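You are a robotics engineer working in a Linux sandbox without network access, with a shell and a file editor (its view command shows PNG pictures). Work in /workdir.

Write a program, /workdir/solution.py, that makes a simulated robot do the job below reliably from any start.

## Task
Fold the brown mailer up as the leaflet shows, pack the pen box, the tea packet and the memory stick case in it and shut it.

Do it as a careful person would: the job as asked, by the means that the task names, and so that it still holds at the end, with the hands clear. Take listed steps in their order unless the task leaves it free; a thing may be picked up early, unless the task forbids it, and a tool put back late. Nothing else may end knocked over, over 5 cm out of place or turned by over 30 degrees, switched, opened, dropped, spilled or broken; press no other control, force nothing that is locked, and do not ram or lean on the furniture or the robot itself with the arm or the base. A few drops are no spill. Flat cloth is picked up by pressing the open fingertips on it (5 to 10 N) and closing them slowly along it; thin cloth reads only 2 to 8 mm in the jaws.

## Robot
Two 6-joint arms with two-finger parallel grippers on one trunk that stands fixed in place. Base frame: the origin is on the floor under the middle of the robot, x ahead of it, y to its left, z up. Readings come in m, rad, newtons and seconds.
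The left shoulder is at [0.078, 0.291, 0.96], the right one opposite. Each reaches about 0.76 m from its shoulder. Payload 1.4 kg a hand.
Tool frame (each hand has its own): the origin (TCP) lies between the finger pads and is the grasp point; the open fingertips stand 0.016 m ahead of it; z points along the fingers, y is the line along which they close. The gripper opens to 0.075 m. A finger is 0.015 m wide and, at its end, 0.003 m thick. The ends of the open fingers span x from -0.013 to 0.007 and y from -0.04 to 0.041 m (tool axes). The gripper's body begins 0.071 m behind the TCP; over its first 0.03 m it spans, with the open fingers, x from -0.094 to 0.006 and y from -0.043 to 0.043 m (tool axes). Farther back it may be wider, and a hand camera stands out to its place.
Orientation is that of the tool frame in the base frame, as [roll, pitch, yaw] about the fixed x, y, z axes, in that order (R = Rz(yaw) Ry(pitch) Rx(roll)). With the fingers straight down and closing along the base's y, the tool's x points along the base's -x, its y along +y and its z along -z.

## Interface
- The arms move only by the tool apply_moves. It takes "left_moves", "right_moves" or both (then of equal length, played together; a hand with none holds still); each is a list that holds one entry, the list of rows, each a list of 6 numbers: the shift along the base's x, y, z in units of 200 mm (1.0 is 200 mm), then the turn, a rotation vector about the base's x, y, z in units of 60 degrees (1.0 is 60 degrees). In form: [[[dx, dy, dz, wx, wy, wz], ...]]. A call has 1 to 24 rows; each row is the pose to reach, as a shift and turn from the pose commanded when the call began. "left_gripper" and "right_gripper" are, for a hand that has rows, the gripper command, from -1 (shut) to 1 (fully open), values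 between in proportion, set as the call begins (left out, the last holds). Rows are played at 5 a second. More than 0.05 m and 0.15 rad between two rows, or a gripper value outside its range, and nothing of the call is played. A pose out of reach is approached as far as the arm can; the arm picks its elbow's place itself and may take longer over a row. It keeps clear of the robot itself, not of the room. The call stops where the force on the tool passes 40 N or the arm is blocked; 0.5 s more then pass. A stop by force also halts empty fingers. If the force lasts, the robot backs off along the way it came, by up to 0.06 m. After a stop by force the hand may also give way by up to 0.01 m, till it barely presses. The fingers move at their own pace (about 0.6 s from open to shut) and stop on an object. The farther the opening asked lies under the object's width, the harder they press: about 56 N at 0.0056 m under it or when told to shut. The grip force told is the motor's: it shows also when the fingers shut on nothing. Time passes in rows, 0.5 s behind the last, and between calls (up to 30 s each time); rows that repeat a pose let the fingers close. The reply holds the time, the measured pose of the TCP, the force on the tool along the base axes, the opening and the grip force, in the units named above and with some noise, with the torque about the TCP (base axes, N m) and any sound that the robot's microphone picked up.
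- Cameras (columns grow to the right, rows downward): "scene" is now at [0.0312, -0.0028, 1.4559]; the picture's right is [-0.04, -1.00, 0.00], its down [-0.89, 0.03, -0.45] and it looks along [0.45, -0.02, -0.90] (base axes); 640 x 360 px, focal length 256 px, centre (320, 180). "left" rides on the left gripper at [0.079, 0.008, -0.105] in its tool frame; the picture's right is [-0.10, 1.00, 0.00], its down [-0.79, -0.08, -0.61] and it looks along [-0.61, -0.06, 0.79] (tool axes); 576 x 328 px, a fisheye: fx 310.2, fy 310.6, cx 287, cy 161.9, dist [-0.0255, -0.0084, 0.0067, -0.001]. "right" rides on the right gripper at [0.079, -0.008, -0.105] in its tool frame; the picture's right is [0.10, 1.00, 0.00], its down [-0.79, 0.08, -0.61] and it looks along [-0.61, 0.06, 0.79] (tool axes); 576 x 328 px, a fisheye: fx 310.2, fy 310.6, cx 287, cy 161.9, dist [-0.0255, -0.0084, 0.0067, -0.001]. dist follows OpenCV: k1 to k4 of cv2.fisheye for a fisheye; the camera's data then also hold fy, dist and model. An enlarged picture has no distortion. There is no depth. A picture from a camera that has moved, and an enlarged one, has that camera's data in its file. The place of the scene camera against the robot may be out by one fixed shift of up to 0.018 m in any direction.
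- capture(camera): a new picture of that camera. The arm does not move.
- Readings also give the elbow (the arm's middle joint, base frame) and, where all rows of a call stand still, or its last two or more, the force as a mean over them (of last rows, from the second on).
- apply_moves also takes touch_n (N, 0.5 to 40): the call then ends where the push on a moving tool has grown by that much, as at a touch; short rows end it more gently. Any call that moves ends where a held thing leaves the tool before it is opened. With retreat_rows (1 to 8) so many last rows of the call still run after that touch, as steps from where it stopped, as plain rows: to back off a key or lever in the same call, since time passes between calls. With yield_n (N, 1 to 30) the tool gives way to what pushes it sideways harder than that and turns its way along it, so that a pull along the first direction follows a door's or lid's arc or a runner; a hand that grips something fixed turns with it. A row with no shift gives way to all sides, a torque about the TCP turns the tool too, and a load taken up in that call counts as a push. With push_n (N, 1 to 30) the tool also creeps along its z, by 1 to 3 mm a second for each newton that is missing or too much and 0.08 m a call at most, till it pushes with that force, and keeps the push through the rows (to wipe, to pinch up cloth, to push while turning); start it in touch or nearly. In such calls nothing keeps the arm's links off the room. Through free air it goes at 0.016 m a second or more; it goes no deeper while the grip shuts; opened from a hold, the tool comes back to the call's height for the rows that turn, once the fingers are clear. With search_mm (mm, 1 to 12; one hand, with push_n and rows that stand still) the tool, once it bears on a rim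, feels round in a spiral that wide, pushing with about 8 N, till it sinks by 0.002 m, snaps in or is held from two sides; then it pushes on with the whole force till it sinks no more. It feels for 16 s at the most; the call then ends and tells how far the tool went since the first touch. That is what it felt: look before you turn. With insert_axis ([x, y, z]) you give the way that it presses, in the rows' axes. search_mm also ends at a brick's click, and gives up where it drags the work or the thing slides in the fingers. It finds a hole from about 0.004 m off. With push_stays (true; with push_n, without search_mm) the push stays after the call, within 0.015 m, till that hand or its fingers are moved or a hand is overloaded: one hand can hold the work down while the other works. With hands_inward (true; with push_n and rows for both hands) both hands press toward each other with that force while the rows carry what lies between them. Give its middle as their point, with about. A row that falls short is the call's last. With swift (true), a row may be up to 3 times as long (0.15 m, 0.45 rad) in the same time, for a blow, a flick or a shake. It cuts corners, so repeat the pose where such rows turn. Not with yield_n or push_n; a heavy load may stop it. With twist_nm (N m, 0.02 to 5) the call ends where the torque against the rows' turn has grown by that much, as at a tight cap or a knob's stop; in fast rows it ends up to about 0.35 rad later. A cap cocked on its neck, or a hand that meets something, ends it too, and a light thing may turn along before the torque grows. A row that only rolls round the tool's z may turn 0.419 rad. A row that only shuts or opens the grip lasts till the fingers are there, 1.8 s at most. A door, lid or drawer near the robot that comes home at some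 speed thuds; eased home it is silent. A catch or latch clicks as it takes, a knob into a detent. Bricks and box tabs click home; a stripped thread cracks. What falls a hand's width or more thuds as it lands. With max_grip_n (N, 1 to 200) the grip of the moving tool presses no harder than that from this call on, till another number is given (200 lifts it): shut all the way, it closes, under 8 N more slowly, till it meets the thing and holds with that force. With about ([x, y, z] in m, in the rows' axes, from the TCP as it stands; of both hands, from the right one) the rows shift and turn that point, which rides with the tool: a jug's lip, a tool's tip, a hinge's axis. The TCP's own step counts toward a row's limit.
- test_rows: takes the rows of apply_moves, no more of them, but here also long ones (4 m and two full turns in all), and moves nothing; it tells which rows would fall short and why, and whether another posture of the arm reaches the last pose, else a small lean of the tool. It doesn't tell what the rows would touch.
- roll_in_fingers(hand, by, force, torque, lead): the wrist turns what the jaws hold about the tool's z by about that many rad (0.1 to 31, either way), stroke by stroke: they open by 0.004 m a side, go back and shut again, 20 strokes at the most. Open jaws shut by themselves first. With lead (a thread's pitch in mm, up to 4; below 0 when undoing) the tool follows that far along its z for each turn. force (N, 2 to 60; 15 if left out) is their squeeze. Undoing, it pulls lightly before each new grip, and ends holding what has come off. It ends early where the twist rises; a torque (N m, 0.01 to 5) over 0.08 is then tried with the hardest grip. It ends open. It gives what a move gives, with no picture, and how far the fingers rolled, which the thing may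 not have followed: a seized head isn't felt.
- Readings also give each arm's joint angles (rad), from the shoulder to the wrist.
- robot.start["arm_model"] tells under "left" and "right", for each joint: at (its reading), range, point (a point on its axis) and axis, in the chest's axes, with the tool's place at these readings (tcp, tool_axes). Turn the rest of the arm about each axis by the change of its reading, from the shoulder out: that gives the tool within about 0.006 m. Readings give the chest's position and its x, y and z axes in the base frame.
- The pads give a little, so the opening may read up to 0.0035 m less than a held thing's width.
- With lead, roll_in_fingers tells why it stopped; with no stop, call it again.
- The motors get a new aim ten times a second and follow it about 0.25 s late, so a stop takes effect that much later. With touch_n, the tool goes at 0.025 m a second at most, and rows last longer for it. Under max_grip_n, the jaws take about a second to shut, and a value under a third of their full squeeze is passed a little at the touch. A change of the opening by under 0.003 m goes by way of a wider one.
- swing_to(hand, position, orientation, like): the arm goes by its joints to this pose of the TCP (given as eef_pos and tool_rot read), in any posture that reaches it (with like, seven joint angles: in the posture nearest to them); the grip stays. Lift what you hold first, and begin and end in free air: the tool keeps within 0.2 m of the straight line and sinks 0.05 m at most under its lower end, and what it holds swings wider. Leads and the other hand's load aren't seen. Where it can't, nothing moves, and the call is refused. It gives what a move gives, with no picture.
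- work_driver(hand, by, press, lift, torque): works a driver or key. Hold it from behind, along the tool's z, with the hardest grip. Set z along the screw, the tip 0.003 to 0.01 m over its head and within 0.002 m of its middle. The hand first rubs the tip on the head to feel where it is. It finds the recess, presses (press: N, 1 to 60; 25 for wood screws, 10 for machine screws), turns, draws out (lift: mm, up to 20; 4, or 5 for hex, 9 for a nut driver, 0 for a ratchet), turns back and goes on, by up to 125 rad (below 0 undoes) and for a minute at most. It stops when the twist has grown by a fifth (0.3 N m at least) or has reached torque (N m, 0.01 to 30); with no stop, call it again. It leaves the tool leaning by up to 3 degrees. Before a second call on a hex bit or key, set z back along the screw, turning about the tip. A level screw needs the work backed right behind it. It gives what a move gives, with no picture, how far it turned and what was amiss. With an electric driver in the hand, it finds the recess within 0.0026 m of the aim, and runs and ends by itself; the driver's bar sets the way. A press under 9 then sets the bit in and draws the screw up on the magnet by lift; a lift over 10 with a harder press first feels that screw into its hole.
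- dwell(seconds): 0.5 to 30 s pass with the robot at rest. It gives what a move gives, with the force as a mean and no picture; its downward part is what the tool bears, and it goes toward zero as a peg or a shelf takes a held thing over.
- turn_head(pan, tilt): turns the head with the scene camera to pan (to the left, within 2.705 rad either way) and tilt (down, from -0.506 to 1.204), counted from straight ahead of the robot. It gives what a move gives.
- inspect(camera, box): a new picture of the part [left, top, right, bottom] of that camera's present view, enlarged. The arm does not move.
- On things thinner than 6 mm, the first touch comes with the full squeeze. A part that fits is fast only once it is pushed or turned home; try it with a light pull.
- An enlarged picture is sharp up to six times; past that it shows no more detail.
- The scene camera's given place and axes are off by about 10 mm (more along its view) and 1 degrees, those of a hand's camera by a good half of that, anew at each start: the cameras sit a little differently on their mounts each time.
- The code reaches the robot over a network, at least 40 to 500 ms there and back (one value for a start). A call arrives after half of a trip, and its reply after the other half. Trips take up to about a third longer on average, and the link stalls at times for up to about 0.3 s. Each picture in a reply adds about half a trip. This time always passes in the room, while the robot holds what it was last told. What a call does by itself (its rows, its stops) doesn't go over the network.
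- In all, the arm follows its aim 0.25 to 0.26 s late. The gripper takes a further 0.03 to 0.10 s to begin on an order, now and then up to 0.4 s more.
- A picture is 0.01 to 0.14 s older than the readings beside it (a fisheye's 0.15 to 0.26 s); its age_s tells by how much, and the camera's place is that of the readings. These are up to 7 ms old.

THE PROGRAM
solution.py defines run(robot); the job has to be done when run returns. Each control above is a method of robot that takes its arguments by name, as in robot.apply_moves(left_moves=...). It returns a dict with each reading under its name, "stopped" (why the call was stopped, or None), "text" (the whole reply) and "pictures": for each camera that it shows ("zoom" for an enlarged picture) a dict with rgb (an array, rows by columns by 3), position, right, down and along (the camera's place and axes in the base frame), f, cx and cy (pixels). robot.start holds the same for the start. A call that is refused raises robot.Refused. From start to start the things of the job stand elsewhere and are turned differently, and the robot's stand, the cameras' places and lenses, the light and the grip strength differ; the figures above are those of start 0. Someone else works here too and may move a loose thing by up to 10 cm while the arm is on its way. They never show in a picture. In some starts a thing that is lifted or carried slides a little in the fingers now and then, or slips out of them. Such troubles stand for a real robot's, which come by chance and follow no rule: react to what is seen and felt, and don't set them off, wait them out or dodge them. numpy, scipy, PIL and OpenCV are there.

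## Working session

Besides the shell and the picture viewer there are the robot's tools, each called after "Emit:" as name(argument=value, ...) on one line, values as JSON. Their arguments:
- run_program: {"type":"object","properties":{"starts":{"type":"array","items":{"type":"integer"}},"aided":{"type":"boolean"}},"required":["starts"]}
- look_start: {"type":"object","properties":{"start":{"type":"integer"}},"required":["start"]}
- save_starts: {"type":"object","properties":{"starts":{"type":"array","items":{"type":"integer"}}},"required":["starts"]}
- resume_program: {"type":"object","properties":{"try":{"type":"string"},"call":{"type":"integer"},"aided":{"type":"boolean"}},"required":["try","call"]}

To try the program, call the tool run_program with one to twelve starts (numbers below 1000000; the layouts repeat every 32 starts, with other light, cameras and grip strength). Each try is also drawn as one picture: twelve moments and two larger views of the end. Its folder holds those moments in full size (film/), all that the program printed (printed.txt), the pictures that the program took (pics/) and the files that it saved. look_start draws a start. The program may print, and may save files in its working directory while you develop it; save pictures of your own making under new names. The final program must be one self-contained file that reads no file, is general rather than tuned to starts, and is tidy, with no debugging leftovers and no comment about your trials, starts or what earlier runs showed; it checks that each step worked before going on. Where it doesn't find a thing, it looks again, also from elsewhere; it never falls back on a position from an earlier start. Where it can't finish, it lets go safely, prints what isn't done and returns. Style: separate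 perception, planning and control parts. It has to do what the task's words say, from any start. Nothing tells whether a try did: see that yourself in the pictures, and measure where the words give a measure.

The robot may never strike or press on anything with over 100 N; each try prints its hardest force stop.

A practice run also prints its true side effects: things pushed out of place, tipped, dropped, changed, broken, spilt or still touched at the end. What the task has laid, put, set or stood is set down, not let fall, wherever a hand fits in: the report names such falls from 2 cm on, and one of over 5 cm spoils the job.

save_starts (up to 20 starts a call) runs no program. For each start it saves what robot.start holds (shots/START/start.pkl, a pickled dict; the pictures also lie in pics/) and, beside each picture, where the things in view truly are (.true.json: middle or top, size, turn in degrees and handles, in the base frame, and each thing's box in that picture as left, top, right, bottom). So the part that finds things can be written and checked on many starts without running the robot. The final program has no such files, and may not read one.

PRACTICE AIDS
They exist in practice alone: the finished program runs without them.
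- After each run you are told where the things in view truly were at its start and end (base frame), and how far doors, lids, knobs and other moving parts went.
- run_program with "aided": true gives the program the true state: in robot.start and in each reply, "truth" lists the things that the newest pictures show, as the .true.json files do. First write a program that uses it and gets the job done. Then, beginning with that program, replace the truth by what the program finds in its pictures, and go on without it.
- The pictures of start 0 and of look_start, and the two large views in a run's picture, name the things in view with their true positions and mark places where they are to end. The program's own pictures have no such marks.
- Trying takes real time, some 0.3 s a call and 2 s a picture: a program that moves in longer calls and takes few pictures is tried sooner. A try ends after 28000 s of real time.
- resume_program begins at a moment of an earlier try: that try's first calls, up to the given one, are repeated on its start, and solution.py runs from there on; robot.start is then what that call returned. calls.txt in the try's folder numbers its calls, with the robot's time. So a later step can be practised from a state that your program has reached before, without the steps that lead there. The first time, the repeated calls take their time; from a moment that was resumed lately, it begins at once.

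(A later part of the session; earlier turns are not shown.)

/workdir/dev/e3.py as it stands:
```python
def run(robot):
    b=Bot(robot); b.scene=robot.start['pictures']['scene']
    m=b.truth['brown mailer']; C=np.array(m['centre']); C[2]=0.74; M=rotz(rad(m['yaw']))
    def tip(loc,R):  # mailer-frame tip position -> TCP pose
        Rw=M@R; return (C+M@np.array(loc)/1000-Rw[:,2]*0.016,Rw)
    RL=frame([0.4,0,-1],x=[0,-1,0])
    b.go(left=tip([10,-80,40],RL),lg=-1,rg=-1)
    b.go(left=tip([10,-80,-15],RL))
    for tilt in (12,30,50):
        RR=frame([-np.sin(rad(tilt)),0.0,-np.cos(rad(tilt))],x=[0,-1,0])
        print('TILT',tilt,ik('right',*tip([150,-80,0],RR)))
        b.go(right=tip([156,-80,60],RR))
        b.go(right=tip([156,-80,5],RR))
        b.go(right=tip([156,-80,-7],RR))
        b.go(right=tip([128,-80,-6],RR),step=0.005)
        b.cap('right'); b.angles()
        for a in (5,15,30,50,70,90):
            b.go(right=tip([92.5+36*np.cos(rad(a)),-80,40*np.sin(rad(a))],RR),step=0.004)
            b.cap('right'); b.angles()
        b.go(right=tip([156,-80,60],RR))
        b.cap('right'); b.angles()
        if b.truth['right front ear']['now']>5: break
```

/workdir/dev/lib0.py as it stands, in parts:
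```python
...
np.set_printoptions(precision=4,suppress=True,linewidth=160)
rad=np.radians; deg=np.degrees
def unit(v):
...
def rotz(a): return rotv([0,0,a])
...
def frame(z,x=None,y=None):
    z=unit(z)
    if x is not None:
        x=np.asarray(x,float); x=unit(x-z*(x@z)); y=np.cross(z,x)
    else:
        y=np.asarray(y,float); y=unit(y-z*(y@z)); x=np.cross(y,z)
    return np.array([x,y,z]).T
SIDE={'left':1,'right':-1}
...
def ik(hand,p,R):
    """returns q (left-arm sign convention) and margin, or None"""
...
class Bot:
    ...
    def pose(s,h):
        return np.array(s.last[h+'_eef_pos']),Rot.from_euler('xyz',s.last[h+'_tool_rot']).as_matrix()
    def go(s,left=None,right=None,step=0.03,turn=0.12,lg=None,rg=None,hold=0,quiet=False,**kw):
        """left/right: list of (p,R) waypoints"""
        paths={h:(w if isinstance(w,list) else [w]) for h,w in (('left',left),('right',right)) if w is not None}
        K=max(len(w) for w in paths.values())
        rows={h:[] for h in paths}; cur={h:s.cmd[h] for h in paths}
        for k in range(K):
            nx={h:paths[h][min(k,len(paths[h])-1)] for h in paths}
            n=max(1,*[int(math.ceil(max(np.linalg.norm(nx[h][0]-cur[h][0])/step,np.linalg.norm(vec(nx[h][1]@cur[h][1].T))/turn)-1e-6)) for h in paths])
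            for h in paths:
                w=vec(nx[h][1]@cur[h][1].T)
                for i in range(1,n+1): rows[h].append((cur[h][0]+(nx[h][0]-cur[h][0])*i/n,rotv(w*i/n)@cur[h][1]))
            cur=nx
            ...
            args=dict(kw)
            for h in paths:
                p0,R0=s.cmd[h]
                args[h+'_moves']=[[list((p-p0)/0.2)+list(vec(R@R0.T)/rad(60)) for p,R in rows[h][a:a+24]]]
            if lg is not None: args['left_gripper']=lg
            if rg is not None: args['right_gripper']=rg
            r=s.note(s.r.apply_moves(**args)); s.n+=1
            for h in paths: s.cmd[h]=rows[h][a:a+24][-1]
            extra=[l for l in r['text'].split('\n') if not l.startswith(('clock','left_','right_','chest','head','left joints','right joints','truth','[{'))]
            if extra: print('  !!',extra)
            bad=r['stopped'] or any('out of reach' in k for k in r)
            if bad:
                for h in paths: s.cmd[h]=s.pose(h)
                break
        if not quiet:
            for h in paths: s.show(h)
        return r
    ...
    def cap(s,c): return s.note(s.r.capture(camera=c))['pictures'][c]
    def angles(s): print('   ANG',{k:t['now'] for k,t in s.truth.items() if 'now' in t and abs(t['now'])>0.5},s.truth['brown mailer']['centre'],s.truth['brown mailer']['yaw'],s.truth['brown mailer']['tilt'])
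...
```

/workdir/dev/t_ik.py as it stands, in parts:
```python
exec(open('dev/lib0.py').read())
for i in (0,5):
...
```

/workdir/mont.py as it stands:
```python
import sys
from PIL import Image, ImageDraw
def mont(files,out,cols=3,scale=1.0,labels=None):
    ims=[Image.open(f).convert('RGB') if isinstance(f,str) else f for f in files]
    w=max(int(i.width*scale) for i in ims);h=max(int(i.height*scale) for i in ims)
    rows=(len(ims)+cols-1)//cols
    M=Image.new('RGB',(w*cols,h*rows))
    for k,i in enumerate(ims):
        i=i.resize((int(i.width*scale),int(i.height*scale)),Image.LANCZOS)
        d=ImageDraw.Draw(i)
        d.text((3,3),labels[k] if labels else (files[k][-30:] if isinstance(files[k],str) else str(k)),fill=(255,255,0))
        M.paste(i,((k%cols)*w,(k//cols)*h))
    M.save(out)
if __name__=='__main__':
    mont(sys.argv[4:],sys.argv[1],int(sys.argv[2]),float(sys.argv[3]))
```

Emit:
run_program(starts=[9], aided=true)

```text
start 9: the program ran to its end; ended at 53 s after 59 calls; force stops 7, the hardest at 40 N; side effects: none; picture: runs/007_start9/film.png
truly, at the start (base frame, m): brown mailer middle [0.386, 0.118, 0.741], turned -95.0 degrees; pen box middle [0.492, -0.293, 0.748], turned -81.0 degrees; brown mailer inside top [0.39, 0.118, 0.743], turned -95.0 degrees; tea packet middle [0.329, -0.28, 0.748], turned 95.0 degrees; memory stick case middle [0.601, -0.323, 0.748], turned 50.0 degrees; brown mailer right front ear middle [0.288, 0.01, 0.741], turned to -0.0 degrees (shut 90.0, open 0.0); brown mailer front wall middle [0.297, 0.126, 0.741], turned to 0.0 degrees (shut 90.0, open 0.0); brown mailer right inner wall middle [0.368, -0.089, 0.741], turned to 0.0 degrees (shut 90.0, open 0.0); brown mailer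 right outer wall middle [0.375, -0.013, 0.741], turned to -0.0 degrees (shut 90.0, open 0.0); brown mailer right wall top middle [0.372, -0.051, 0.741], turned to 0.0 degrees (shut 90.0, open 0.0); brown mailer right back ear middle [0.464, -0.005, 0.741], turned to 0.0 degrees (shut 90.0, open 0.0); brown mailer left front ear middle [0.308, 0.242, 0.741], turned to -0.0 degrees (shut 90.0, open 0.0); brown mailer back wall middle [0.475, 0.111, 0.741], turned to -0.0 degrees (shut 90.0, open 0.0); brown mailer left outer wall middle [0.397, 0.249, 0.741], turned to -0.0 degrees (shut 90.0, open 0.0); brown mailer left wall top middle [0.4, 0.288, 0.741], turned to 0.0 degrees (shut 90.0, open 0.0); brown mailer left back ear middle [0.483, 0.227, 0.741], turned to 0.0 degrees (shut 90.0, open 0.0)
truly, at the end (base frame, m): brown mailer middle [0.386, 0.12, 0.742], turned -95.0 degrees; pen box middle [0.492, -0.293, 0.748], turned -81.0 degrees; brown mailer inside top [0.39, 0.12, 0.743], turned -95.0 degrees; tea packet middle [0.329, -0.28, 0.748], turned 95.0 degrees; memory stick case middle [0.601, -0.323, 0.748], turned 50.0 degrees; brown mailer front wall middle [0.297, 0.128, 0.742], turned to -0.0 degrees (shut 90.0, open 0.0); brown mailer right front ear middle [0.288, 0.012, 0.742], turned to 0.0 degrees (shut 90.0, open 0.0); brown mailer right wall top middle [0.371, -0.049, 0.742], turned to -0.0 degrees (shut 90.0, open 0.0); brown mailer right inner wall middle [0.368, -0.088, 0.742], turned to -0.0 degrees (shut 90.0, open 0.0); brown mailer right outer wall middle [0.375, -0.011, 0.742], turned to 0.0 degrees (shut 90.0, open 0.0); brown mailer left front ear middle [0.309, 0.244, 0.742], turned to 0.0 degrees (shut 90.0, open 0.0); brown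 mailer left outer wall middle [0.398, 0.251, 0.742], turned to 0.0 degrees (shut 90.0, open 0.0); brown mailer back wall middle [0.476, 0.112, 0.742], turned to 0.0 degrees (shut 90.0, open 0.0); brown mailer right back ear middle [0.464, -0.003, 0.742], turned to 0.0 degrees (shut 90.0, open 0.0); brown mailer left wall top middle [0.401, 0.29, 0.742], turned to -0.0 degrees (shut 90.0, open 0.0); brown mailer left back ear middle [0.484, 0.228, 0.742], turned to 0.0 degrees (shut 90.0, open 0.0)
truly, parts that move: brown mailer right front ear turns from 90 (shut) to 0 (open) degrees: -0 at the start, -0 to -0 on the way, 0 at the end; brown mailer front wall turns from 90 (shut) to 0 (open) degrees: 0 at the start, 0 to 0 on the way, -0 at the end; brown mailer right inner wall turns from 90 (shut) to 0 (open) degrees: 0 at the start, 0 to 0 on the way, -0 at the end; brown mailer right outer wall turns from 90 (shut) to 0 (open) degrees: -0 at the start, -0 to -0 on the way, 0 at the end; brown mailer right wall top turns from 90 (shut) to 0 (open) degrees: 0 at the start, 0 to 0 on the way, -0 at the end; brown mailer right back ear turns from 90 (shut) to 0 (open) degrees: 0 at the start, 0 to 0 on the way, 0 at the end; brown mailer left front ear turns from 90 (shut) to 0 (open) degrees: -0 at the start, -0 to -0 on the way, 0 at the end; brown mailer back wall turns from 90 (shut) to 0 (open) degrees: -0 at the start, -0 to -0 on the way, 0 at the end
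 2 (right hand): the force on the tool passed its limit at 40 N (the readings are from after the stop); the commanded pose is now the measured one']
  37.9 r p [ 0.2919 -0.0429  0.7776] err [0. 0. 0.] [0. 0. 0.] F [-0.4, 0.5, -0.4] w 0.0749
  !! ['stops so far: 3, the hardest at 40 N']
  38.9 r p [ 0.2931 -0.0456  0.7758] err [ 1.5 -3.  32.5] [ 4.8  2.8 -0.5] F [-3.1, -20.9, 25.9] w 0.074
  !! ['stops so far: 4, the hardest at 40 N', 'stopped in row 3 (right hand): the force on the tool passed its limit at 40 N (the readings are from after the stop); the commanded pose is now the measured one']
  40.0 r p [ 0.2937 -0.0438  0.7785] err [0. 0. 0.] [0. 0. 0.] F [-0.3, 0.7, -2.1] w 0.0752
   ANG {} [0.386, 0.12, 0.742] -95.0 0
  !! ['stops so far: 5, the hardest at 40 N', 'stopped in row 8 (right hand): the force on the tool passed its limit at 40 N (the readings are from after the stop); the commanded pose is now the measured one']
  42.3 r p [ 0.2944 -0.0379  0.7786] err [0. 0. 0.] [0. 0. 0.] F [-0.5, 0.2, 0.4] w 0.0752
   ANG {} [0.386, 0.12, 0.742] -95.0 0
  !! ['stops so far: 6, the hardest at 40 N', 'stopped in row 8 (right hand): the force on the tool passed its limit at 40 N (the readings are from after the stop); the commanded pose is now the measured one']
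  44.6 r p [ 0.2967 -0.0309  0.7784] err [0. 0. 0.] [0. 0. 0.] F [0.8, 0.1, 0.3] w 0.0752
   ANG {} [0.386, 0.12, 0.742] -95.0 0
  !! ['stops so far: 7, the hardest at 40 N', 'stopped in row 6 (right hand): the force on the tool passed its limit at 40 N (the readings are from after the stop); the commanded pose is now the measured one']
  46.6 r p [ 0.2982 -0.025   0.7782] err [0. 0. 0.] [0. 0. 0.] F [-0.7, -0.4, 0.3] w 0.0752
   ANG {} [0.386, 0.12, 0.742] -95.0 0
  !! ['stops so far: 7, the hardest at 40 N']
  48.6 r p [ 0.2938 -0.0052  0.7783] err [-1.4 -2.8 -2.6] [-0.1  0.5 -0.2] F [0.2, -2.8, 0.3] w 0.0751
   ANG {} [0.386, 0.12, 0.742] -95.0 0
  !! ['stops so far: 7, the hardest at 40 N']
  50.1 r p [0.2952 0.007  0.7852] err [-0.9 -1.3 -2.7] [-0.3 -0.1  0.2] F [1.1, 1.3, -2.1] w 0.0752
   ANG {} [0.386, 0.12, 0.742] -95.0 0
  !! ['stops so far: 7, the hardest at 40 N']
  51.7 r p [0.2968 0.0206 0.7901] err [-0.4 -0.  -0.2] [-0.1 -0.3  0.2] F [-1.4, -0.8, 0.3] w 0.0752
   ANG {} [0.386, 0.12, 0.742] -95.0 0
  !! ['stops so far: 7, the hardest at 40 N']
  53.1 r p [ 0.2939 -0.0408  0.808 ] err [ 2.3  1.8 -2.3] [-0.4 -0.3  0. ] F [1.2, 1.0, -2.6] w 0.0752
   ANG {} [0.386, 0.12, 0.742] -95.0 0
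```

```bash
cd /workdir; python3 - <<'E'
s=open('dev/lib0.py').read()
s=s.replace("rad=np.radians;","_LOG=[]\ndef print(*a):\n    import builtins\n    with open('log.txt','a') as f: builtins.print(*a,file=f)\nrad=np.radians;")
s=s.replace("        K=max(len(w)","        if lg is not None and 'left' not in paths: paths['left']=[s.cmd['left']]\n        if rg is not None and 'right' not in paths: paths['right']=[s.cmd['right']]\n        K=max(len(w)")
s=s.replace("'truth','[{'","'truth','[{','stops so far'")
open('dev/lib0.py','w').write(s)
E
cat dev/lib0.py dev/e3.py > solution.py
```

```text
(no output)
```

Emit:
run_program(starts=[9], aided=true)

```text
start 9: the program ran to its end; ended at 50 s after 59 calls; force stops 1, the hardest at 40 N; side effects: mailer front is still touched; picture: runs/008_start9/film.png
truly, at the start (base frame, m): brown mailer middle [0.386, 0.118, 0.741], turned -95.0 degrees; pen box middle [0.492, -0.293, 0.748], turned -81.0 degrees; brown mailer inside top [0.39, 0.118, 0.743], turned -95.0 degrees; tea packet middle [0.329, -0.28, 0.748], turned 95.0 degrees; memory stick case middle [0.601, -0.323, 0.748], turned 50.0 degrees; brown mailer right front ear middle [0.288, 0.01, 0.741], turned to -0.0 degrees (shut 90.0, open 0.0); brown mailer front wall middle [0.297, 0.126, 0.741], turned to 0.0 degrees (shut 90.0, open 0.0); brown mailer right inner wall middle [0.368, -0.089, 0.741], turned to 0.0 degrees (shut 90.0, open 0.0); brown mailer right outer wall middle [0.375, -0.013, 0.741], turned to -0.0 degrees (shut 90.0, open 0.0); brown mailer right wall top middle [0.372, -0.051, 0.741], turned to 0.0 degrees (shut 90.0, open 0.0); brown mailer right back ear middle [0.464, -0.005, 0.741], turned to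 0.0 degrees (shut 90.0, open 0.0); brown mailer left front ear middle [0.308, 0.242, 0.741], turned to -0.0 degrees (shut 90.0, open 0.0); brown mailer back wall middle [0.475, 0.111, 0.741], turned to -0.0 degrees (shut 90.0, open 0.0); brown mailer left outer wall middle [0.397, 0.249, 0.741], turned to -0.0 degrees (shut 90.0, open 0.0); brown mailer left wall top middle [0.4, 0.288, 0.741], turned to 0.0 degrees (shut 90.0, open 0.0); brown mailer left back ear middle [0.483, 0.227, 0.741], turned to 0.0 degrees (shut 90.0, open 0.0)
truly, at the end (base frame, m): brown mailer middle [0.386, 0.119, 0.742], turned -95.0 degrees; pen box middle [0.492, -0.293, 0.748], turned -81.0 degrees; brown mailer inside top [0.39, 0.118, 0.743], turned -95.0 degrees; tea packet middle [0.329, -0.28, 0.748], turned 95.0 degrees; memory stick case middle [0.601, -0.323, 0.748], turned 50.0 degrees; brown mailer front wall middle [0.297, 0.127, 0.741], turned to 0.0 degrees (shut 90.0, open 0.0); brown mailer right front ear middle [0.288, 0.011, 0.742], turned to 0.0 degrees (shut 90.0, open 0.0); brown mailer right wall top middle [0.37, -0.051, 0.742], turned to -0.0 degrees (shut 90.0, open 0.0); brown mailer right inner wall middle [0.367, -0.089, 0.742], turned to -0.0 degrees (shut 90.0, open 0.0); brown mailer right outer wall middle [0.374, -0.012, 0.742], turned to 0.0 degrees (shut 90.0, open 0.0); brown mailer left front ear middle [0.308, 0.243, 0.742], turned to 0.0 degrees (shut 90.0, open 0.0); brown mailer left outer wall middle [0.398, 0.25, 0.742], turned to 0.0 degrees (shut 90.0, open 0.0); brown mailer back wall middle [0.475, 0.111, 0.742], turned to -0.0 degrees (shut 90.0, open 0.0); brown mailer right back ear middle [0.463, -0.005, 0.742], turned to 0.0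 degrees (shut 90.0, open 0.0); brown mailer left wall top middle [0.401, 0.288, 0.742], turned to -0.0 degrees (shut 90.0, open 0.0); brown mailer left back ear middle [0.484, 0.227, 0.742], turned to 0.0 degrees (shut 90.0, open 0.0)
truly, parts that move: brown mailer right front ear turns from 90 (shut) to 0 (open) degrees: -0 at the start, -0 to -0 on the way, 0 at the end; brown mailer front wall turns from 90 (shut) to 0 (open) degrees: 0 at the start, 0 to 0 on the way, 0 at the end; brown mailer right inner wall turns from 90 (shut) to 0 (open) degrees: 0 at the start, 0 to 0 on the way, -0 at the end; brown mailer right outer wall turns from 90 (shut) to 0 (open) degrees: -0 at the start, -0 to -0 on the way, 0 at the end; brown mailer right wall top turns from 90 (shut) to 0 (open) degrees: 0 at the start, 0 to 0 on the way, -0 at the end; brown mailer right back ear turns from 90 (shut) to 0 (open) degrees: 0 at the start, 0 to 0 on the way, 0 at the end; brown mailer left front ear turns from 90 (shut) to 0 (open) degrees: -0 at the start, -0 to -0 on the way, 0 at the end; brown mailer back wall turns from 90 (shut) to 0 (open) degrees: -0 at the start, -0 to -0 on the way, -0 at the end
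```

```bash
cd /workdir; R=$(ls -d runs/* | tail -1); ls $R; cat $R/log.txt
```

```text
calls.txt
film
film.png
log.txt
pics
printed.txt
solution.py
   2.3 l p [0.3054 0.1198 0.7966] err [-0.6 -1.1  1.7] [ 0.2 -0.4  0.1] F [-1.5, 0.1, 1.3] w 0.0002
   2.3 r p [ 0.3609 -0.2662  0.9524] err [0.1 0.  0. ] [0. 0. 0.] F [-0.8, 0.2, -0.3] w 0.0001
   3.3 l p [0.3056 0.1187 0.7598] err [-0.4 -2.2 19.9] [-0.9  0.6  0.5] F [-1.9, 6.8, 17.6] w 0.0002
TILT 12 (array([0.7071, 0.6261, 1.9928, 0.3722, 1.717 , 0.8054]), np.float64(1.0611963563233198))
   5.9 r p [ 0.2941 -0.0376  0.8181] err [ 1.7 -3.9  2.4] [-0.1  0.   0.2] F [-1.0, -0.3, 0.1] w 0.0001
   6.9 r p [ 0.296  -0.0342  0.7626] err [ 3.6 -0.5  1.9] [ 0.1 -0.3  0.1] F [-0.2, 0.3, 1.1] w 0.0001
   7.8 r p [ 0.2945 -0.0337  0.7554] err [2.1 0.  6.7] [ 0.1 -0.2  0.2] F [-0.6, -1.2, 6.3] w 0.0001
   9.6 r p [ 0.2941 -0.0309  0.7564] err [ -0.8 -25.    6.7] [-4.5  0.6 -0.4] F [-0.6, -7.6, 9.2] w 0.0001
   ANG {} [0.386, 0.118, 0.742] -95.0 0
  11.0 r p [ 0.2935 -0.0179  0.7584] err [ -1.3 -11.7  -0.7] [-2.5 -0.2  0.3] F [0.0, -3.2, 1.2] w 0.0001
   ANG {} [0.386, 0.118, 0.742] -95.0 0
  12.2 r p [ 0.2949 -0.0126  0.7624] err [-0.  -7.5 -3.6] [-1.5  0.1  0.4] F [2.0, 0.9, -1.7] w 0.0001
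   ANG {} [0.386, 0.118, 0.742] -95.0 0
  13.6 r p [ 0.2968 -0.0051  0.7712] err [ 1.6 -3.6 -4.5] [-0.8 -0.3  0.1] F [1.0, 0.4, -0.8] w 0.0001
   ANG {} [0.386, 0.118, 0.742] -95.0 0
  15.1 r p [0.2962 0.0022 0.7824] err [ 0.3 -4.3 -3.9] [-0.8 -0.2  0.1] F [-0.3, -1.2, -0.5] w 0.0001
   ANG {} [0.386, 0.118, 0.742] -95.0 0
  16.7 r p [0.2977 0.0153 0.7928] err [ 0.8 -1.9 -0.4] [-0.2 -0.5  0.2] F [-0.9, -0.7, 0.1] w 0.0001
   ANG {} [0.386, 0.118, 0.742] -95.0 0
  18.3 r p [0.2986 0.0276 0.7958] err [ 0.6 -1.9  0.1] [-0.1 -0.4  0.2] F [-2.6, -2.8, 0.2] w 0.0001
   ANG {} [0.386, 0.118, 0.742] -95.0 0
  19.7 r p [ 0.2924 -0.034   0.8126] err [-0.  -0.3 -3.1] [-0.4  0.   0.1] F [0.9, 1.3, 0.4] w 0.0001
   ANG {} [0.386, 0.118, 0.742] -95.0 0
TILT 30 (array([ 0.5917,  0.5793,  2.2401, -0.0256,  1.9705,  0.7501]), np.float64(0.8139062448412306))
  21.1 r p [ 0.292  -0.0387  0.8128] err [-0.  -0.3 -1.1] [-0.5  0.  -0.2] F [2.5, 1.1, -0.9] w 0.0001
  22.1 r p [ 0.2931 -0.0397  0.7596] err [ 1.1 -1.3  0.7] [-0.2 -0.4 -0.2] F [0.2, 1.0, 1.4] w 0.0001
  22.9 r p [ 0.2926 -0.0393  0.7521] err [ 0.6 -0.9  5.2] [ 0.3 -0.  -0.2] F [0.4, -2.1, 5.1] w 0.0001
  24.7 r p [ 0.294  -0.0286  0.7533] err [ -0.5 -18.1   5.4] [-2.7  1.6 -1.5] F [-0.6, -9.4, 11.4] w 0.0001
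   ANG {} [0.386, 0.118, 0.742] -95.0 0
  26.1 r p [ 0.2934 -0.0221  0.7536] err [ -1.  -11.2  -3.7] [-2.3  0.4 -0.7] F [-0.7, -4.2, 2.1] w 0.0001
   ANG {} [0.386, 0.118, 0.742] -95.0 0
  27.3 r p [ 0.2926 -0.0177  0.7585] err [-1.9 -7.9 -5.7] [-1.7  0.4 -0.2] F [1.0, -0.5, -2.0] w 0.0001
   ANG {} [0.386, 0.118, 0.742] -95.0 0
  28.7 r p [ 0.2959 -0.0097  0.7694] err [ 1.1 -3.5 -4.5] [-0.7 -0.2 -0.2] F [0.5, 0.1, -2.3] w 0.0001
   ANG {} [0.386, 0.118, 0.742] -95.0 0
  30.4 r p [ 0.2948 -0.0005  0.781 ] err [-0.7 -2.3 -3.5] [-0.4 -0.1 -0. ] F [0.5, 0.2, -1.2] w 0.0001
   ANG {} [0.386, 0.118, 0.742] -95.0 0
  32.0 r p [0.2948 0.0108 0.7893] err [-1.7 -1.8 -2.1] [-0.2  0.1  0.1] F [-0.5, -0.1, -0.3] w 0.0001
   ANG {} [0.386, 0.118, 0.742] -95.0 0
  33.6 r p [0.2982 0.0241 0.7952] err [ 0.7 -0.8  1.3] [ 0.2 -0.3  0.2] F [-1.1, -0.9, 0.2] w 0.0001
   ANG {} [0.386, 0.118, 0.742] -95.0 0
  34.9 r p [ 0.2937 -0.0361  0.8127] err [ 1.7  2.3 -1.2] [-0.2 -0.4 -0.1] F [1.9, 1.9, -1.2] w 0.0001
   ANG {} [0.386, 0.118, 0.742] -95.0 0
TILT 50 (array([ 0.4639,  0.6942,  2.4142, -0.5247,  2.2818,  0.763 ]), np.float64(0.6398388904243766))
  36.3 r p [ 0.2924 -0.041   0.8114] err [0.8 1.6 1.1] [-0.4 -0.5  0.2] F [2.3, 0.3, -1.7] w 0.0001
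  37.3 r p [ 0.2902 -0.0424  0.7568] err [-1.4  0.2  1.5] [-0.5 -0.1 -0.1] F [-0.5, -1.2, 1.2] w 0.0001
  38.1 r p [ 0.2909 -0.0426  0.7472] err [-0.7  0.   3.9] [ 0.2  0.1 -0. ] F [-1.9, -1.7, 3.8] w 0.0001
  !! ['stopped in row 6 (right hand): the force on the tool passed its limit at 40 N (the readings are from after the stop); the commanded pose is now the measured one']
  40.1 r p [ 0.2984 -0.0232  0.7529] err [0. 0. 0.] [0. 0. 0.] F [0.6, -0.1, 0.3] w 0.0001
   ANG {} [0.386, 0.118, 0.742] -95.0 0
  41.4 r p [ 0.2945 -0.0186  0.7516] err [ 0.5 -3.5 -2.2] [-0.5  0.1 -0.4] F [0.2, -0.4, 3.1] w 0.0001
   ANG {} [0.386, 0.119, 0.742] -95.0 0
  42.6 r p [ 0.2922 -0.0167  0.7546] err [-1.9 -2.7 -6. ] [-0.9  0.6 -0.1] F [0.3, 0.2, -1.4] w 0.0001
   ANG {} [0.386, 0.119, 0.742] -95.0 0
  44.0 r p [ 0.2918 -0.0142  0.7633] err [-2.7 -3.8 -7. ] [-1.2  0.7 -0.2] F [1.2, -0.3, -2.2] w 0.0001
   ANG {} [0.386, 0.119, 0.742] -95.0 0
  45.6 r p [ 0.2921 -0.0066  0.7731] err [-3.1 -4.2 -7.8] [-1.3  0.7 -0.2] F [-0.9, 0.2, -0.9] w 0.0001
   ANG {} [0.386, 0.119, 0.742] -95.0 0
  47.2 r p [0.2938 0.0046 0.7805] err [-2.3 -3.7 -7.4] [-1.3  0.7 -0.2] F [0.1, -0.4, -1.1] w 0.0001
   ANG {} [0.386, 0.119, 0.742] -95.0 0
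  48.8 r p [0.2967 0.0169 0.7855] err [-0.5 -3.7 -4.8] [-1.   0.3 -0.2] F [-0.3, -0.7, 0.4] w 0.0001
   ANG {} [0.386, 0.119, 0.742] -95.0 0
  50.1 r p [ 0.2931 -0.0439  0.8025] err [ 1.5 -1.3 -7.8] [-1.3  0.4 -0.5] F [-0.2, 0.4, -0.7] w 0.0001
   ANG {} [0.386, 0.119, 0.742] -95.0 0
```

```bash
cd /workdir; P=runs/008_start9/pics; python3 mont.py v/a.png 3 1 $(ls $P/*right.png | sed -n '2p;3p;4p;10p;11p;12p;18p;19p;20p')
```

```text
(no output)
```

View /workdir/v/a.png

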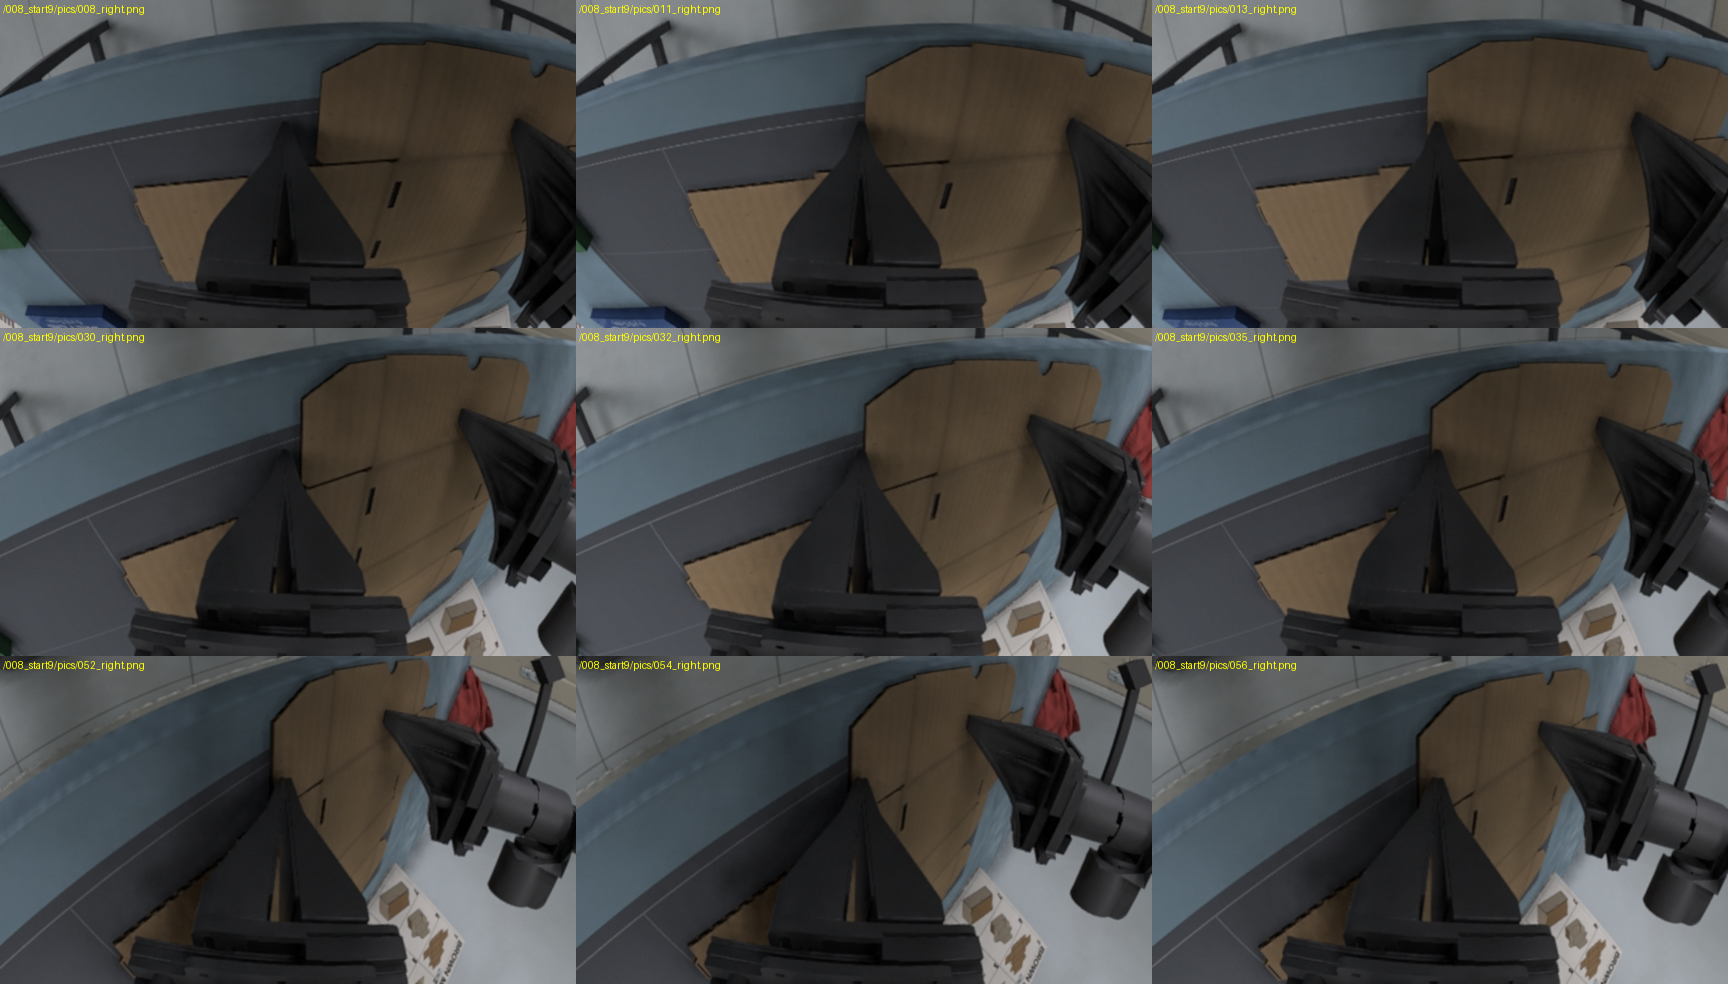

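```bash
cd /workdir; python3 - <<'E'
s=open('dev/lib0.py').read()
s=s.replace("            extra=[l for","            s.rec.append(({h:s.cmd[h] for h in SIDE},{k:v for k,v in r.items() if k not in ('text','pictures','truth')})); pickle.dump(s.rec,open('rec.pkl','wb'))\n            extra=[l for")
s=s.replace("s.n=0","s.n=0; s.rec=[]")
open('dev/lib0.py','w').write(s)
E
cat > dev/e4.py <<'E'
def run(robot):
    b=Bot(robot); b.scene=robot.start['pictures']['scene']
    m=b.truth['brown mailer']; C=np.array(m['centre']); C[2]=0.74; M=rotz(rad(m['yaw']))
    def tip(loc,R):  # mailer-frame tip position -> TCP pose
        Rw=M@R; return (C+M@np.array(loc)/1000-Rw[:,2]*0.016,Rw)
    def at(h='right'):
        p,R=b.pose(h); return np.round(M.T@(p+R[:,2]*0.016-C)*1000,1)
    RL=frame([0.4,0,-1],x=[0,-1,0])
    b.go(left=tip([10,-80,40],RL),lg=-1,rg=-1)
    b.go(left=tip([10,-80,-10],RL))
    for tilt in (12,28,0):
        RR=frame([-np.sin(rad(tilt)),0.0,-np.cos(rad(tilt))],x=[0,-1,0])
        print('TILT',tilt,ik('right',*tip([150,-80,0],RR)))
        b.go(right=tip([150,-85,60],RR))
        b.go(right=tip([150,-85,5],RR))
        b.go(right=tip([150,-85,-8],RR)); z0=at()[2]; print(at())
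        b.go(right=tip([150,-85,z0-2],RR)); print(at())
        for x in (143,136,129,122):
            b.go(right=tip([x,-85,z0-2],RR),step=0.003); print(at())
        b.cap('right'); b.angles()
        for z in (0,3,6,9,12,16,20,25):
            b.go(right=tip([122,-85,z0+z],RR),step=0.002); print(at())
            b.cap('right'); b.angles()
        if b.truth['right front ear']['now']>5:
          for a in (50,70,90):
            b.go(right=tip([92.5+36*np.cos(rad(a)),-85,40*np.sin(rad(a))],RR),step=0.004)
            b.cap('right'); b.angles()
        b.go(right=tip([156,-80,60],RR))
        b.cap('right'); b.angles()
        if b.truth['right front ear']['now']>5: break
E
cat dev/lib0.py dev/e4.py > solution.py
```

```text
(no output)
```

Emit:
run_program(starts=[9], aided=true)

```text
start 9: the program ran to its end; ended at 64 s after 83 calls; force stops 0; side effects: mailer front is still touched; picture: runs/009_start9/film.png
truly, at the start (base frame, m): brown mailer middle [0.386, 0.118, 0.741], turned -95.0 degrees; pen box middle [0.492, -0.293, 0.748], turned -81.0 degrees; brown mailer inside top [0.39, 0.118, 0.743], turned -95.0 degrees; tea packet middle [0.329, -0.28, 0.748], turned 95.0 degrees; memory stick case middle [0.601, -0.323, 0.748], turned 50.0 degrees; brown mailer right front ear middle [0.288, 0.01, 0.741], turned to -0.0 degrees (shut 90.0, open 0.0); brown mailer front wall middle [0.297, 0.126, 0.741], turned to 0.0 degrees (shut 90.0, open 0.0); brown mailer right inner wall middle [0.368, -0.089, 0.741], turned to 0.0 degrees (shut 90.0, open 0.0); brown mailer right outer wall middle [0.375, -0.013, 0.741], turned to -0.0 degrees (shut 90.0, open 0.0); brown mailer right wall top middle [0.372, -0.051, 0.741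], turned to 0.0 degrees (shut 90.0, open 0.0); brown mailer right back ear middle [0.464, -0.005, 0.741], turned to 0.0 degrees (shut 90.0, open 0.0); brown mailer left front ear middle [0.308, 0.242, 0.741], turned to -0.0 degrees (shut 90.0, open 0.0); brown mailer back wall middle [0.475, 0.111, 0.741], turned to -0.0 degrees (shut 90.0, open 0.0); brown mailer left outer wall middle [0.397, 0.249, 0.741], turned to -0.0 degrees (shut 90.0, open 0.0); brown mailer left wall top middle [0.4, 0.288, 0.741], turned to 0.0 degrees (shut 90.0, open 0.0); brown mailer left back ear middle [0.483, 0.227, 0.741], turned to 0.0 degrees (shut 90.0, open 0.0)
truly, at the end (base frame, m): brown mailer middle [0.386, 0.118, 0.742], turned -95.0 degrees; pen box middle [0.492, -0.293, 0.748], turned -81.0 degrees; brown mailer inside top [0.39, 0.118, 0.743], turned -95.0 degrees; tea packet middle [0.329, -0.28, 0.748], turned 95.0 degrees; memory stick case middle [0.601, -0.323, 0.748], turned 50.0 degrees; brown mailer front wall middle [0.297, 0.126, 0.741], turned to 0.0 degrees (shut 90.0, open 0.0); brown mailer right front ear middle [0.288, 0.009, 0.741], turned to 0.0 degrees (shut 90.0, open 0.0); brown mailer right wall top middle [0.372, -0.052, 0.742], turned to -0.0 degrees (shut 90.0, open 0.0); brown mailer right outer wall middle [0.375, -0.013, 0.742], turned to 0.0 degrees (shut 90.0, open 0.0); brown mailer right inner wall middle [0.368, -0.09, 0.742], turned to -0.0 degrees (shut 90.0, open 0.0); brown mailer left front ear middle [0.308, 0.241, 0.742], turned to 0.0 degrees (shut 90.0, open 0.0); brown mailer left outer wall middle [0.397, 0.249, 0.742], turned to 0.0 degrees (shut 90.0, open 0.0); brown mailer back wall middle [0.475, 0.111, 0.742],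 turned to -0.0 degrees (shut 90.0, open 0.0); brown mailer right back ear middle [0.464, -0.005, 0.742], turned to -0.0 degrees (shut 90.0, open 0.0); brown mailer left wall top middle [0.4, 0.288, 0.742], turned to -0.0 degrees (shut 90.0, open 0.0); brown mailer left back ear middle [0.483, 0.227, 0.742], turned to -0.0 degrees (shut 90.0, open 0.0)
truly, parts that move: brown mailer right front ear turns from 90 (shut) to 0 (open) degrees: -0 at the start, -0 to 12.6 on the way, 0 at the end; brown mailer front wall turns from 90 (shut) to 0 (open) degrees: 0 at the start, 0 to 0 on the way, 0 at the end; brown mailer right inner wall turns from 90 (shut) to 0 (open) degrees: 0 at the start, 0 to 0 on the way, -0 at the end; brown mailer right outer wall turns from 90 (shut) to 0 (open) degrees: -0 at the start, -0 to -0 on the way, 0 at the end; brown mailer right wall top turns from 90 (shut) to 0 (open) degrees: 0 at the start, 0 to 0 on the way, -0 at the end; brown mailer right back ear turns from 90 (shut) to 0 (open) degrees: 0 at the start, 0 to 0 on the way, -0 at the end; brown mailer left front ear turns from 90 (shut) to 0 (open) degrees: -0 at the start, -0 to -0 on the way, 0 at the end; brown mailer back wall turns from 90 (shut) to 0 (open) degrees: -0 at the start, -0 to -0 on the way, -0 at the end
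```

```bash
cd /workdir; R=$(ls -d runs/* | tail -1); cat $R/log.txt | sed 's/ p \[[^]]*\]//; s/ w 0.*//' | tr '\n' '|' | sed 's/|\[/ [/g; s/|   ANG/ ANG/g' | tr '|' '\n' | sed 's/\[0.386.*//'
```

```text
   2.3 l err [-0.6 -1.1  1.7] [ 0.2 -0.4  0.1] F [-1.5, 0.1, 1.3]
   2.3 r err [0.1 0.  0. ] [0. 0. 0.] F [-0.8, 0.2, -0.3]
   3.3 l err [-0.4 -2.2 15.3] [-0.7  0.3  0.3] F [-2.1, 5.1, 13.1]
TILT 12 (array([0.7071, 0.6261, 1.9928, 0.3722, 1.717 , 0.8054]), np.float64(1.0611963563233198))
   5.9 r err [ 1.1 -2.9  2.3] [-0.3 -0.4  0.2] F [-2.0, -1.8, 1.0]
   6.9 r err [ 4.  -0.7  2.1] [-0.1 -0.4 -0. ] F [-2.1, -0.7, 1.3]
   7.8 r err [ 2.7 -0.3  7.7] [-0.1 -0.3  0.1] F [-0.3, -2.6, 7.9] [150.1 -82.2  -0.3]
   8.6 r err [ 2.6 -0.1  2.5] [-0.1 -0.2  0.2] F [-0.4, -0.3, 2.5] [149.9 -82.3   0.2]
   9.8 r err [ 0.6 -3.7  2.7] [-0.6 -0.2  0.1] F [-1.0, -2.2, 1.6] [146.8 -84.    0.4]
  11.0 r err [ 0.4 -6.4  2.7] [-1.2 -0.   0.1] F [-1.5, -1.3, 0.7] [142.7 -84.    0.4]
  12.2 r err [  0.4 -11.5   3. ] [-2.1  0.2 -0. ] F [-0.5, -4.1, 4.3] [141.  -83.6   0.6]
  13.5 r err [ -0.2 -17.7   3.2] [-3.3  0.3 -0.1] F [-0.7, -6.5, 5.2] [140.5 -83.7   0.8] ANG {} 
  14.4 r err [ -0.2 -17.8   1.5] [-3.3  0.3 -0.1] F [0.7, -5.5, 3.7] [140.6 -83.6   1.1] ANG {} 
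  15.6 r err [ -0.1 -17.8  -1.5] [-3.3  0.3 -0.1] F [0.4, -4.0, 2.0] [140.6 -83.5   1.1] ANG {} 
  16.8 r err [ -0.1 -17.8  -4.3] [-3.3  0.3 -0.1] F [0.8, -4.0, -0.3] [140.6 -83.5   1.3] ANG {} 
  18.0 r err [ -0.  -17.7  -6.6] [-3.4  0.3 -0.1] F [1.4, -4.2, -0.6] [140.5 -83.5   2. ] ANG {'right front ear': 0.7} 
  19.2 r err [ -2.8 -17.5  -7.6] [-3.7  0.7  0.2] F [0.7, -1.8, -0.6] [140.7 -86.4   4. ] ANG {'right front ear': 1.0} 
  20.5 r err [-0.9 -8.1 -3.1] [-1.6  0.2  0.3] F [1.1, -0.9, 0.2] [130.5 -85.2  12.6] ANG {'right front ear': 1.0} 
  21.7 r err [ 1.8 -5.5 -4.6] [-1.1 -0.2  0.2] F [-0.1, -0.5, -0.1] [127.6 -82.7  15.1] ANG {'right front ear': 1.0} 
  23.1 r err [ 0.5 -3.  -3.7] [-0.9 -0.1  0.1] F [-1.0, -0.6, -1.0] [125.2 -84.2  21. ] ANG {'right front ear': 1.0} 
  24.3 r err [ 1.8  0.8 -1.3] [-0.2 -0.3 -0. ] F [1.6, 1.2, -0.6] ANG {'right front ear': 1.0} 
TILT 28 (array([0.6049, 0.578 , 2.2166, 0.0199, 1.9406, 0.7539]), np.float64(0.8374356954279989))
  25.7 r err [ 0.1  0.  -1.9] [-0.7  0.2 -0.2] F [1.0, 0.8, -0.4]
  26.7 r err [ 1.5 -0.3  2.4] [-0.4 -0.2 -0.4] F [0.2, 0.5, 1.8]
  27.5 r err [ 0.7 -0.5  6.8] [ 0.1  0.2 -0.3] F [-0.6, -0.4, 3.6] [150.4 -84.3  -1.2]
  28.3 r err [ 0.6 -0.3  2.3] [ 0.1  0.1 -0.1] F [-0.4, -0.7, 1.0] [150.2 -84.4  -0.9]
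  29.5 r err [-2.1 -2.6  2.7] [-0.4  0.5  0.2] F [-1.5, -1.3, 1.8] [145.8 -87.   -0.6]
  30.7 r err [-1.6 -4.4  2.6] [-0.4  0.5  0.1] F [-1.0, -2.9, 2.6] [140.7 -86.4  -0.7]
  32.0 r err [ -2.1 -10.5   2.8] [-1.5  1.1 -0.3] F [-0.7, -6.1, 5.6] [140.1 -86.4  -0.6]
  33.2 r err [ -2.9 -17.    3.2] [-2.7  1.5 -0.6] F [-0.5, -9.1, 8.8] [139.9 -86.7  -0.4] ANG {'right front ear': 0.9} 
  34.2 r err [ -2.9 -17.    1.3] [-2.7  1.5 -0.6] F [-0.3, -9.0, 8.2] [139.9 -86.7  -0.3] ANG {'right front ear': 0.9} 
  35.4 r err [ -2.8 -17.1  -1.6] [-2.8  1.4 -0.6] F [-0.6, -7.3, 5.0] [140.  -86.5  -0.2] ANG {'right front ear': 0.8} 
  36.5 r err [ -2.8 -16.9  -4.3] [-3.2  1.3 -0.6] F [-0.4, -6.6, 3.6] [139.9 -86.5   0.1] ANG {'right front ear': 0.8} 
  37.7 r err [ -2.7 -17.   -7.3] [-3.2  1.3 -0.6] F [0.5, -5.9, 0.8] [140.  -86.4   0.1] ANG {'right front ear': 0.8} 
  38.9 r err [ -4.3 -16.4  -9.9] [-3.6  1.1 -0.2] F [2.4, -3.9, -0.8] [139.6 -88.1   0.4] ANG {'right front ear': 0.7} 
  40.1 r err [-2.8 -9.2 -6.2] [-2.1  0.7  0.1] F [0.8, 0.0, -1.5] [131.9 -87.2   8.3] ANG {'right front ear': 0.8} 
  41.3 r err [-0.4 -3.  -3.7] [-0.9  0.1 -0. ] F [0.2, 0.5, -1.4] [125.2 -85.2  15. ] ANG {'right front ear': 0.8} 
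  42.7 r err [-0.  -2.3 -3.7] [-0.7  0.1  0.1] F [0.6, -0.3, -1.2] [124.5 -84.8  20. ] ANG {'right front ear': 0.8} 
  43.9 r err [ 0.9  2.8 -1.4] [-0.2 -0.2 -0. ] F [1.8, 0.6, -0.9] ANG {'right front ear': 0.8} 
TILT 0 (array([0.7756, 0.722 , 1.7849, 0.6346, 1.5708, 0.8629]), np.float64(0.9013528686914267))
  45.7 r err [-0.5 -0.9  1. ] [ 0.2 -0.2  0.3] F [-1.8, -2.9, 0.3]
  46.7 r err [-0.5  1.   2.7] [ 0.3 -0.3  0.3] F [0.4, 1.1, 2.1]
  47.5 r err [0.3 0.8 8.8] [ 0.4 -0.2  0.2] F [-0.2, -1.4, 7.2] [149.  -84.7   0.8]
  48.3 r err [0.2 0.7 2.4] [ 0.4 -0.1  0.2] F [-1.3, -1.7, 2.0] [149.2 -84.8   1.2]
  49.5 r err [-1.  -4.2  2.7] [-0.4  0.1  0.3] F [-0.1, -0.6, 0.9] [147.3 -85.6   1.5]
  50.8 r err [-1.7 -6.5  2.9] [-1.1  0.1  0.3] F [-0.5, -2.1, 1.7] [143.  -86.1   1.7]
  52.0 r err [ -2.1 -12.5   3.2] [-2.1  0.3  0.4] F [-1.5, -3.4, 0.7] [142.2 -86.    2. ]
  53.2 r err [ -3.  -18.8   3.4] [-3.2  1.   0.5] F [-1.2, -4.0, 2.8] [141.9 -86.5   2.2] ANG {'right front ear': 0.7} 
  54.2 r err [ -3.  -18.7   1.8] [-3.5  0.9  0.4] F [-0.7, -5.4, 1.3] [141.8 -86.5   2.6] ANG {'right front ear': 1.1} 
  55.4 r err [ -2.9 -18.8  -0.5] [-3.5  0.9  0.4] F [-0.3, -4.2, 0.5] [141.9 -86.4   3.3] ANG {'right front ear': 1.6} 
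  56.6 r err [ -2.9 -18.8  -3.1] [-3.5  1.   0.4] F [0.1, -3.9, -0.3] [142.  -86.4   3.7] ANG {'right front ear': 2.1} 
  57.7 r err [ -2.5 -18.6  -4.9] [-3.8  0.9  0.2] F [0.2, -2.8, -0.6] [141.8 -86.    4.9] ANG {'right front ear': 3.1} 
  58.9 r err [ -2.5 -18.5  -6.2] [-3.8  0.9  0.2] F [0.1, -3.0, -1.7] [141.7 -86.    6.6] ANG {'right front ear': 5.0} 
  60.1 r err [ -2.4 -18.3  -7.7] [-3.8  0.9  0.3] F [-0.5, -3.2, -1.5] [141.5 -85.9   9.1] ANG {'right front ear': 8.1} 
  61.3 r err [ -2.4 -17.5  -7.7] [-3.6  0.9  0.3] F [-0.2, -2.0, -1.4] [140.6 -86.   13.1] ANG {'right front ear': 12.6} 
  62.7 r err [-1.  -5.6 -3. ] [-1.3  0.3  0.2] F [-0.4, -0.1, -0.8] [128.  -85.5  22.8] ANG {} 
  63.9 r err [ 3.6 -0.1 -2. ] [-0.4 -0.5 -0.1] F [2.6, 2.2, -0.1] ANG {} 
```

```bash
cd /workdir; cat >> dev/lib0.py <<'E'
class Job:
    def __init__(s,b): s.b=b; s.upd()
    def upd(s):
        m=s.b.truth['brown mailer']; s.C=np.array(m['centre']); s.C[2]=0.74; s.M=rotz(rad(m['yaw']))
    def tip(s,loc,R):
        Rw=s.M@R; return (s.C+s.M@np.array(loc)/1000-Rw[:,2]*0.016,Rw)
    def at(s,h='right'):
        p,R=s.b.pose(h); return np.round(s.M.T@(p+R[:,2]*0.016-s.C)*1000,1)
E
cat > dev/e5.py <<'E'
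def run(robot):
    b=Bot(robot); b.scene=robot.start['pictures']['scene']
    j=Job(b); tip=j.tip
    RL=frame([0.4,-0.3,-1],x=[-0.5,1,0])
    print(ik('left',*tip([0,45,0],RL)))
    RL=frame([0.5,-0.3,-1],x=[-1,0,0])
    print(ik('left',*tip([0,45,0],RL)))
    b.go(left=tip([-10,42,40],RL),lg=-1,rg=-1)
    b.go(left=tip([-10,42,-8],RL))
    b.go(left=tip([-10,0,-8],RL),step=0.01)
    b.cap('left'); b.angles(); j.upd(); print(j.at('left'))
    b.go(left=tip([-10,42,-12],RL))
    RR=frame([-0.4,0.1,-1],x=[1,0,0])
    b.go(right=tip([50,-150,40],RR))
    b.go(right=tip([50,-150,-12],RR))
    def P(a,off=0):
        r=71 if a<90 else 60
        if a<=90: return tip([50,-54-(71*np.cos(rad(a))+1+off)+(8 if a<15 else 4),max(71*np.sin(rad(a))-14,-12)],RR)
        return tip([50,-54-57*np.cos(rad(a)),57*np.sin(rad(a))],RR)
    b.go(right=P(0)); b.cap('right'); b.angles()
    lo=0
    for top in (20,40,60,90,120,150,175):
        b.go(right=[P(a) for a in range(lo,top+1,5)],step=0.006); print(j.at())
        b.cap('right'); b.angles()
        lo=max(0,top-70)
        b.go(right=[P(a) for a in range(top,lo-1,-10)]); print(j.at())
        b.cap('right'); b.angles()
    b.go(right=tip([50,-150,90],RR))
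    for i in range(4):
        b.cap('right'); b.angles(); robot.dwell(seconds=15)
E
cat dev/lib0.py dev/e5.py > solution.py
cat > lg.sh <<'E'
R=${1:-$(ls -d runs/* | tail -1)}; cat $R/log.txt | sed 's/ p \[[^]]*\]//; s/ w 0.*//' | tr '\n' '|' | sed 's/|\[/ [/g; s/|   ANG/ ANG/g' | tr '|' '\n'; tail -5 $R/printed.txt; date
E
```

```text
(no output)
```

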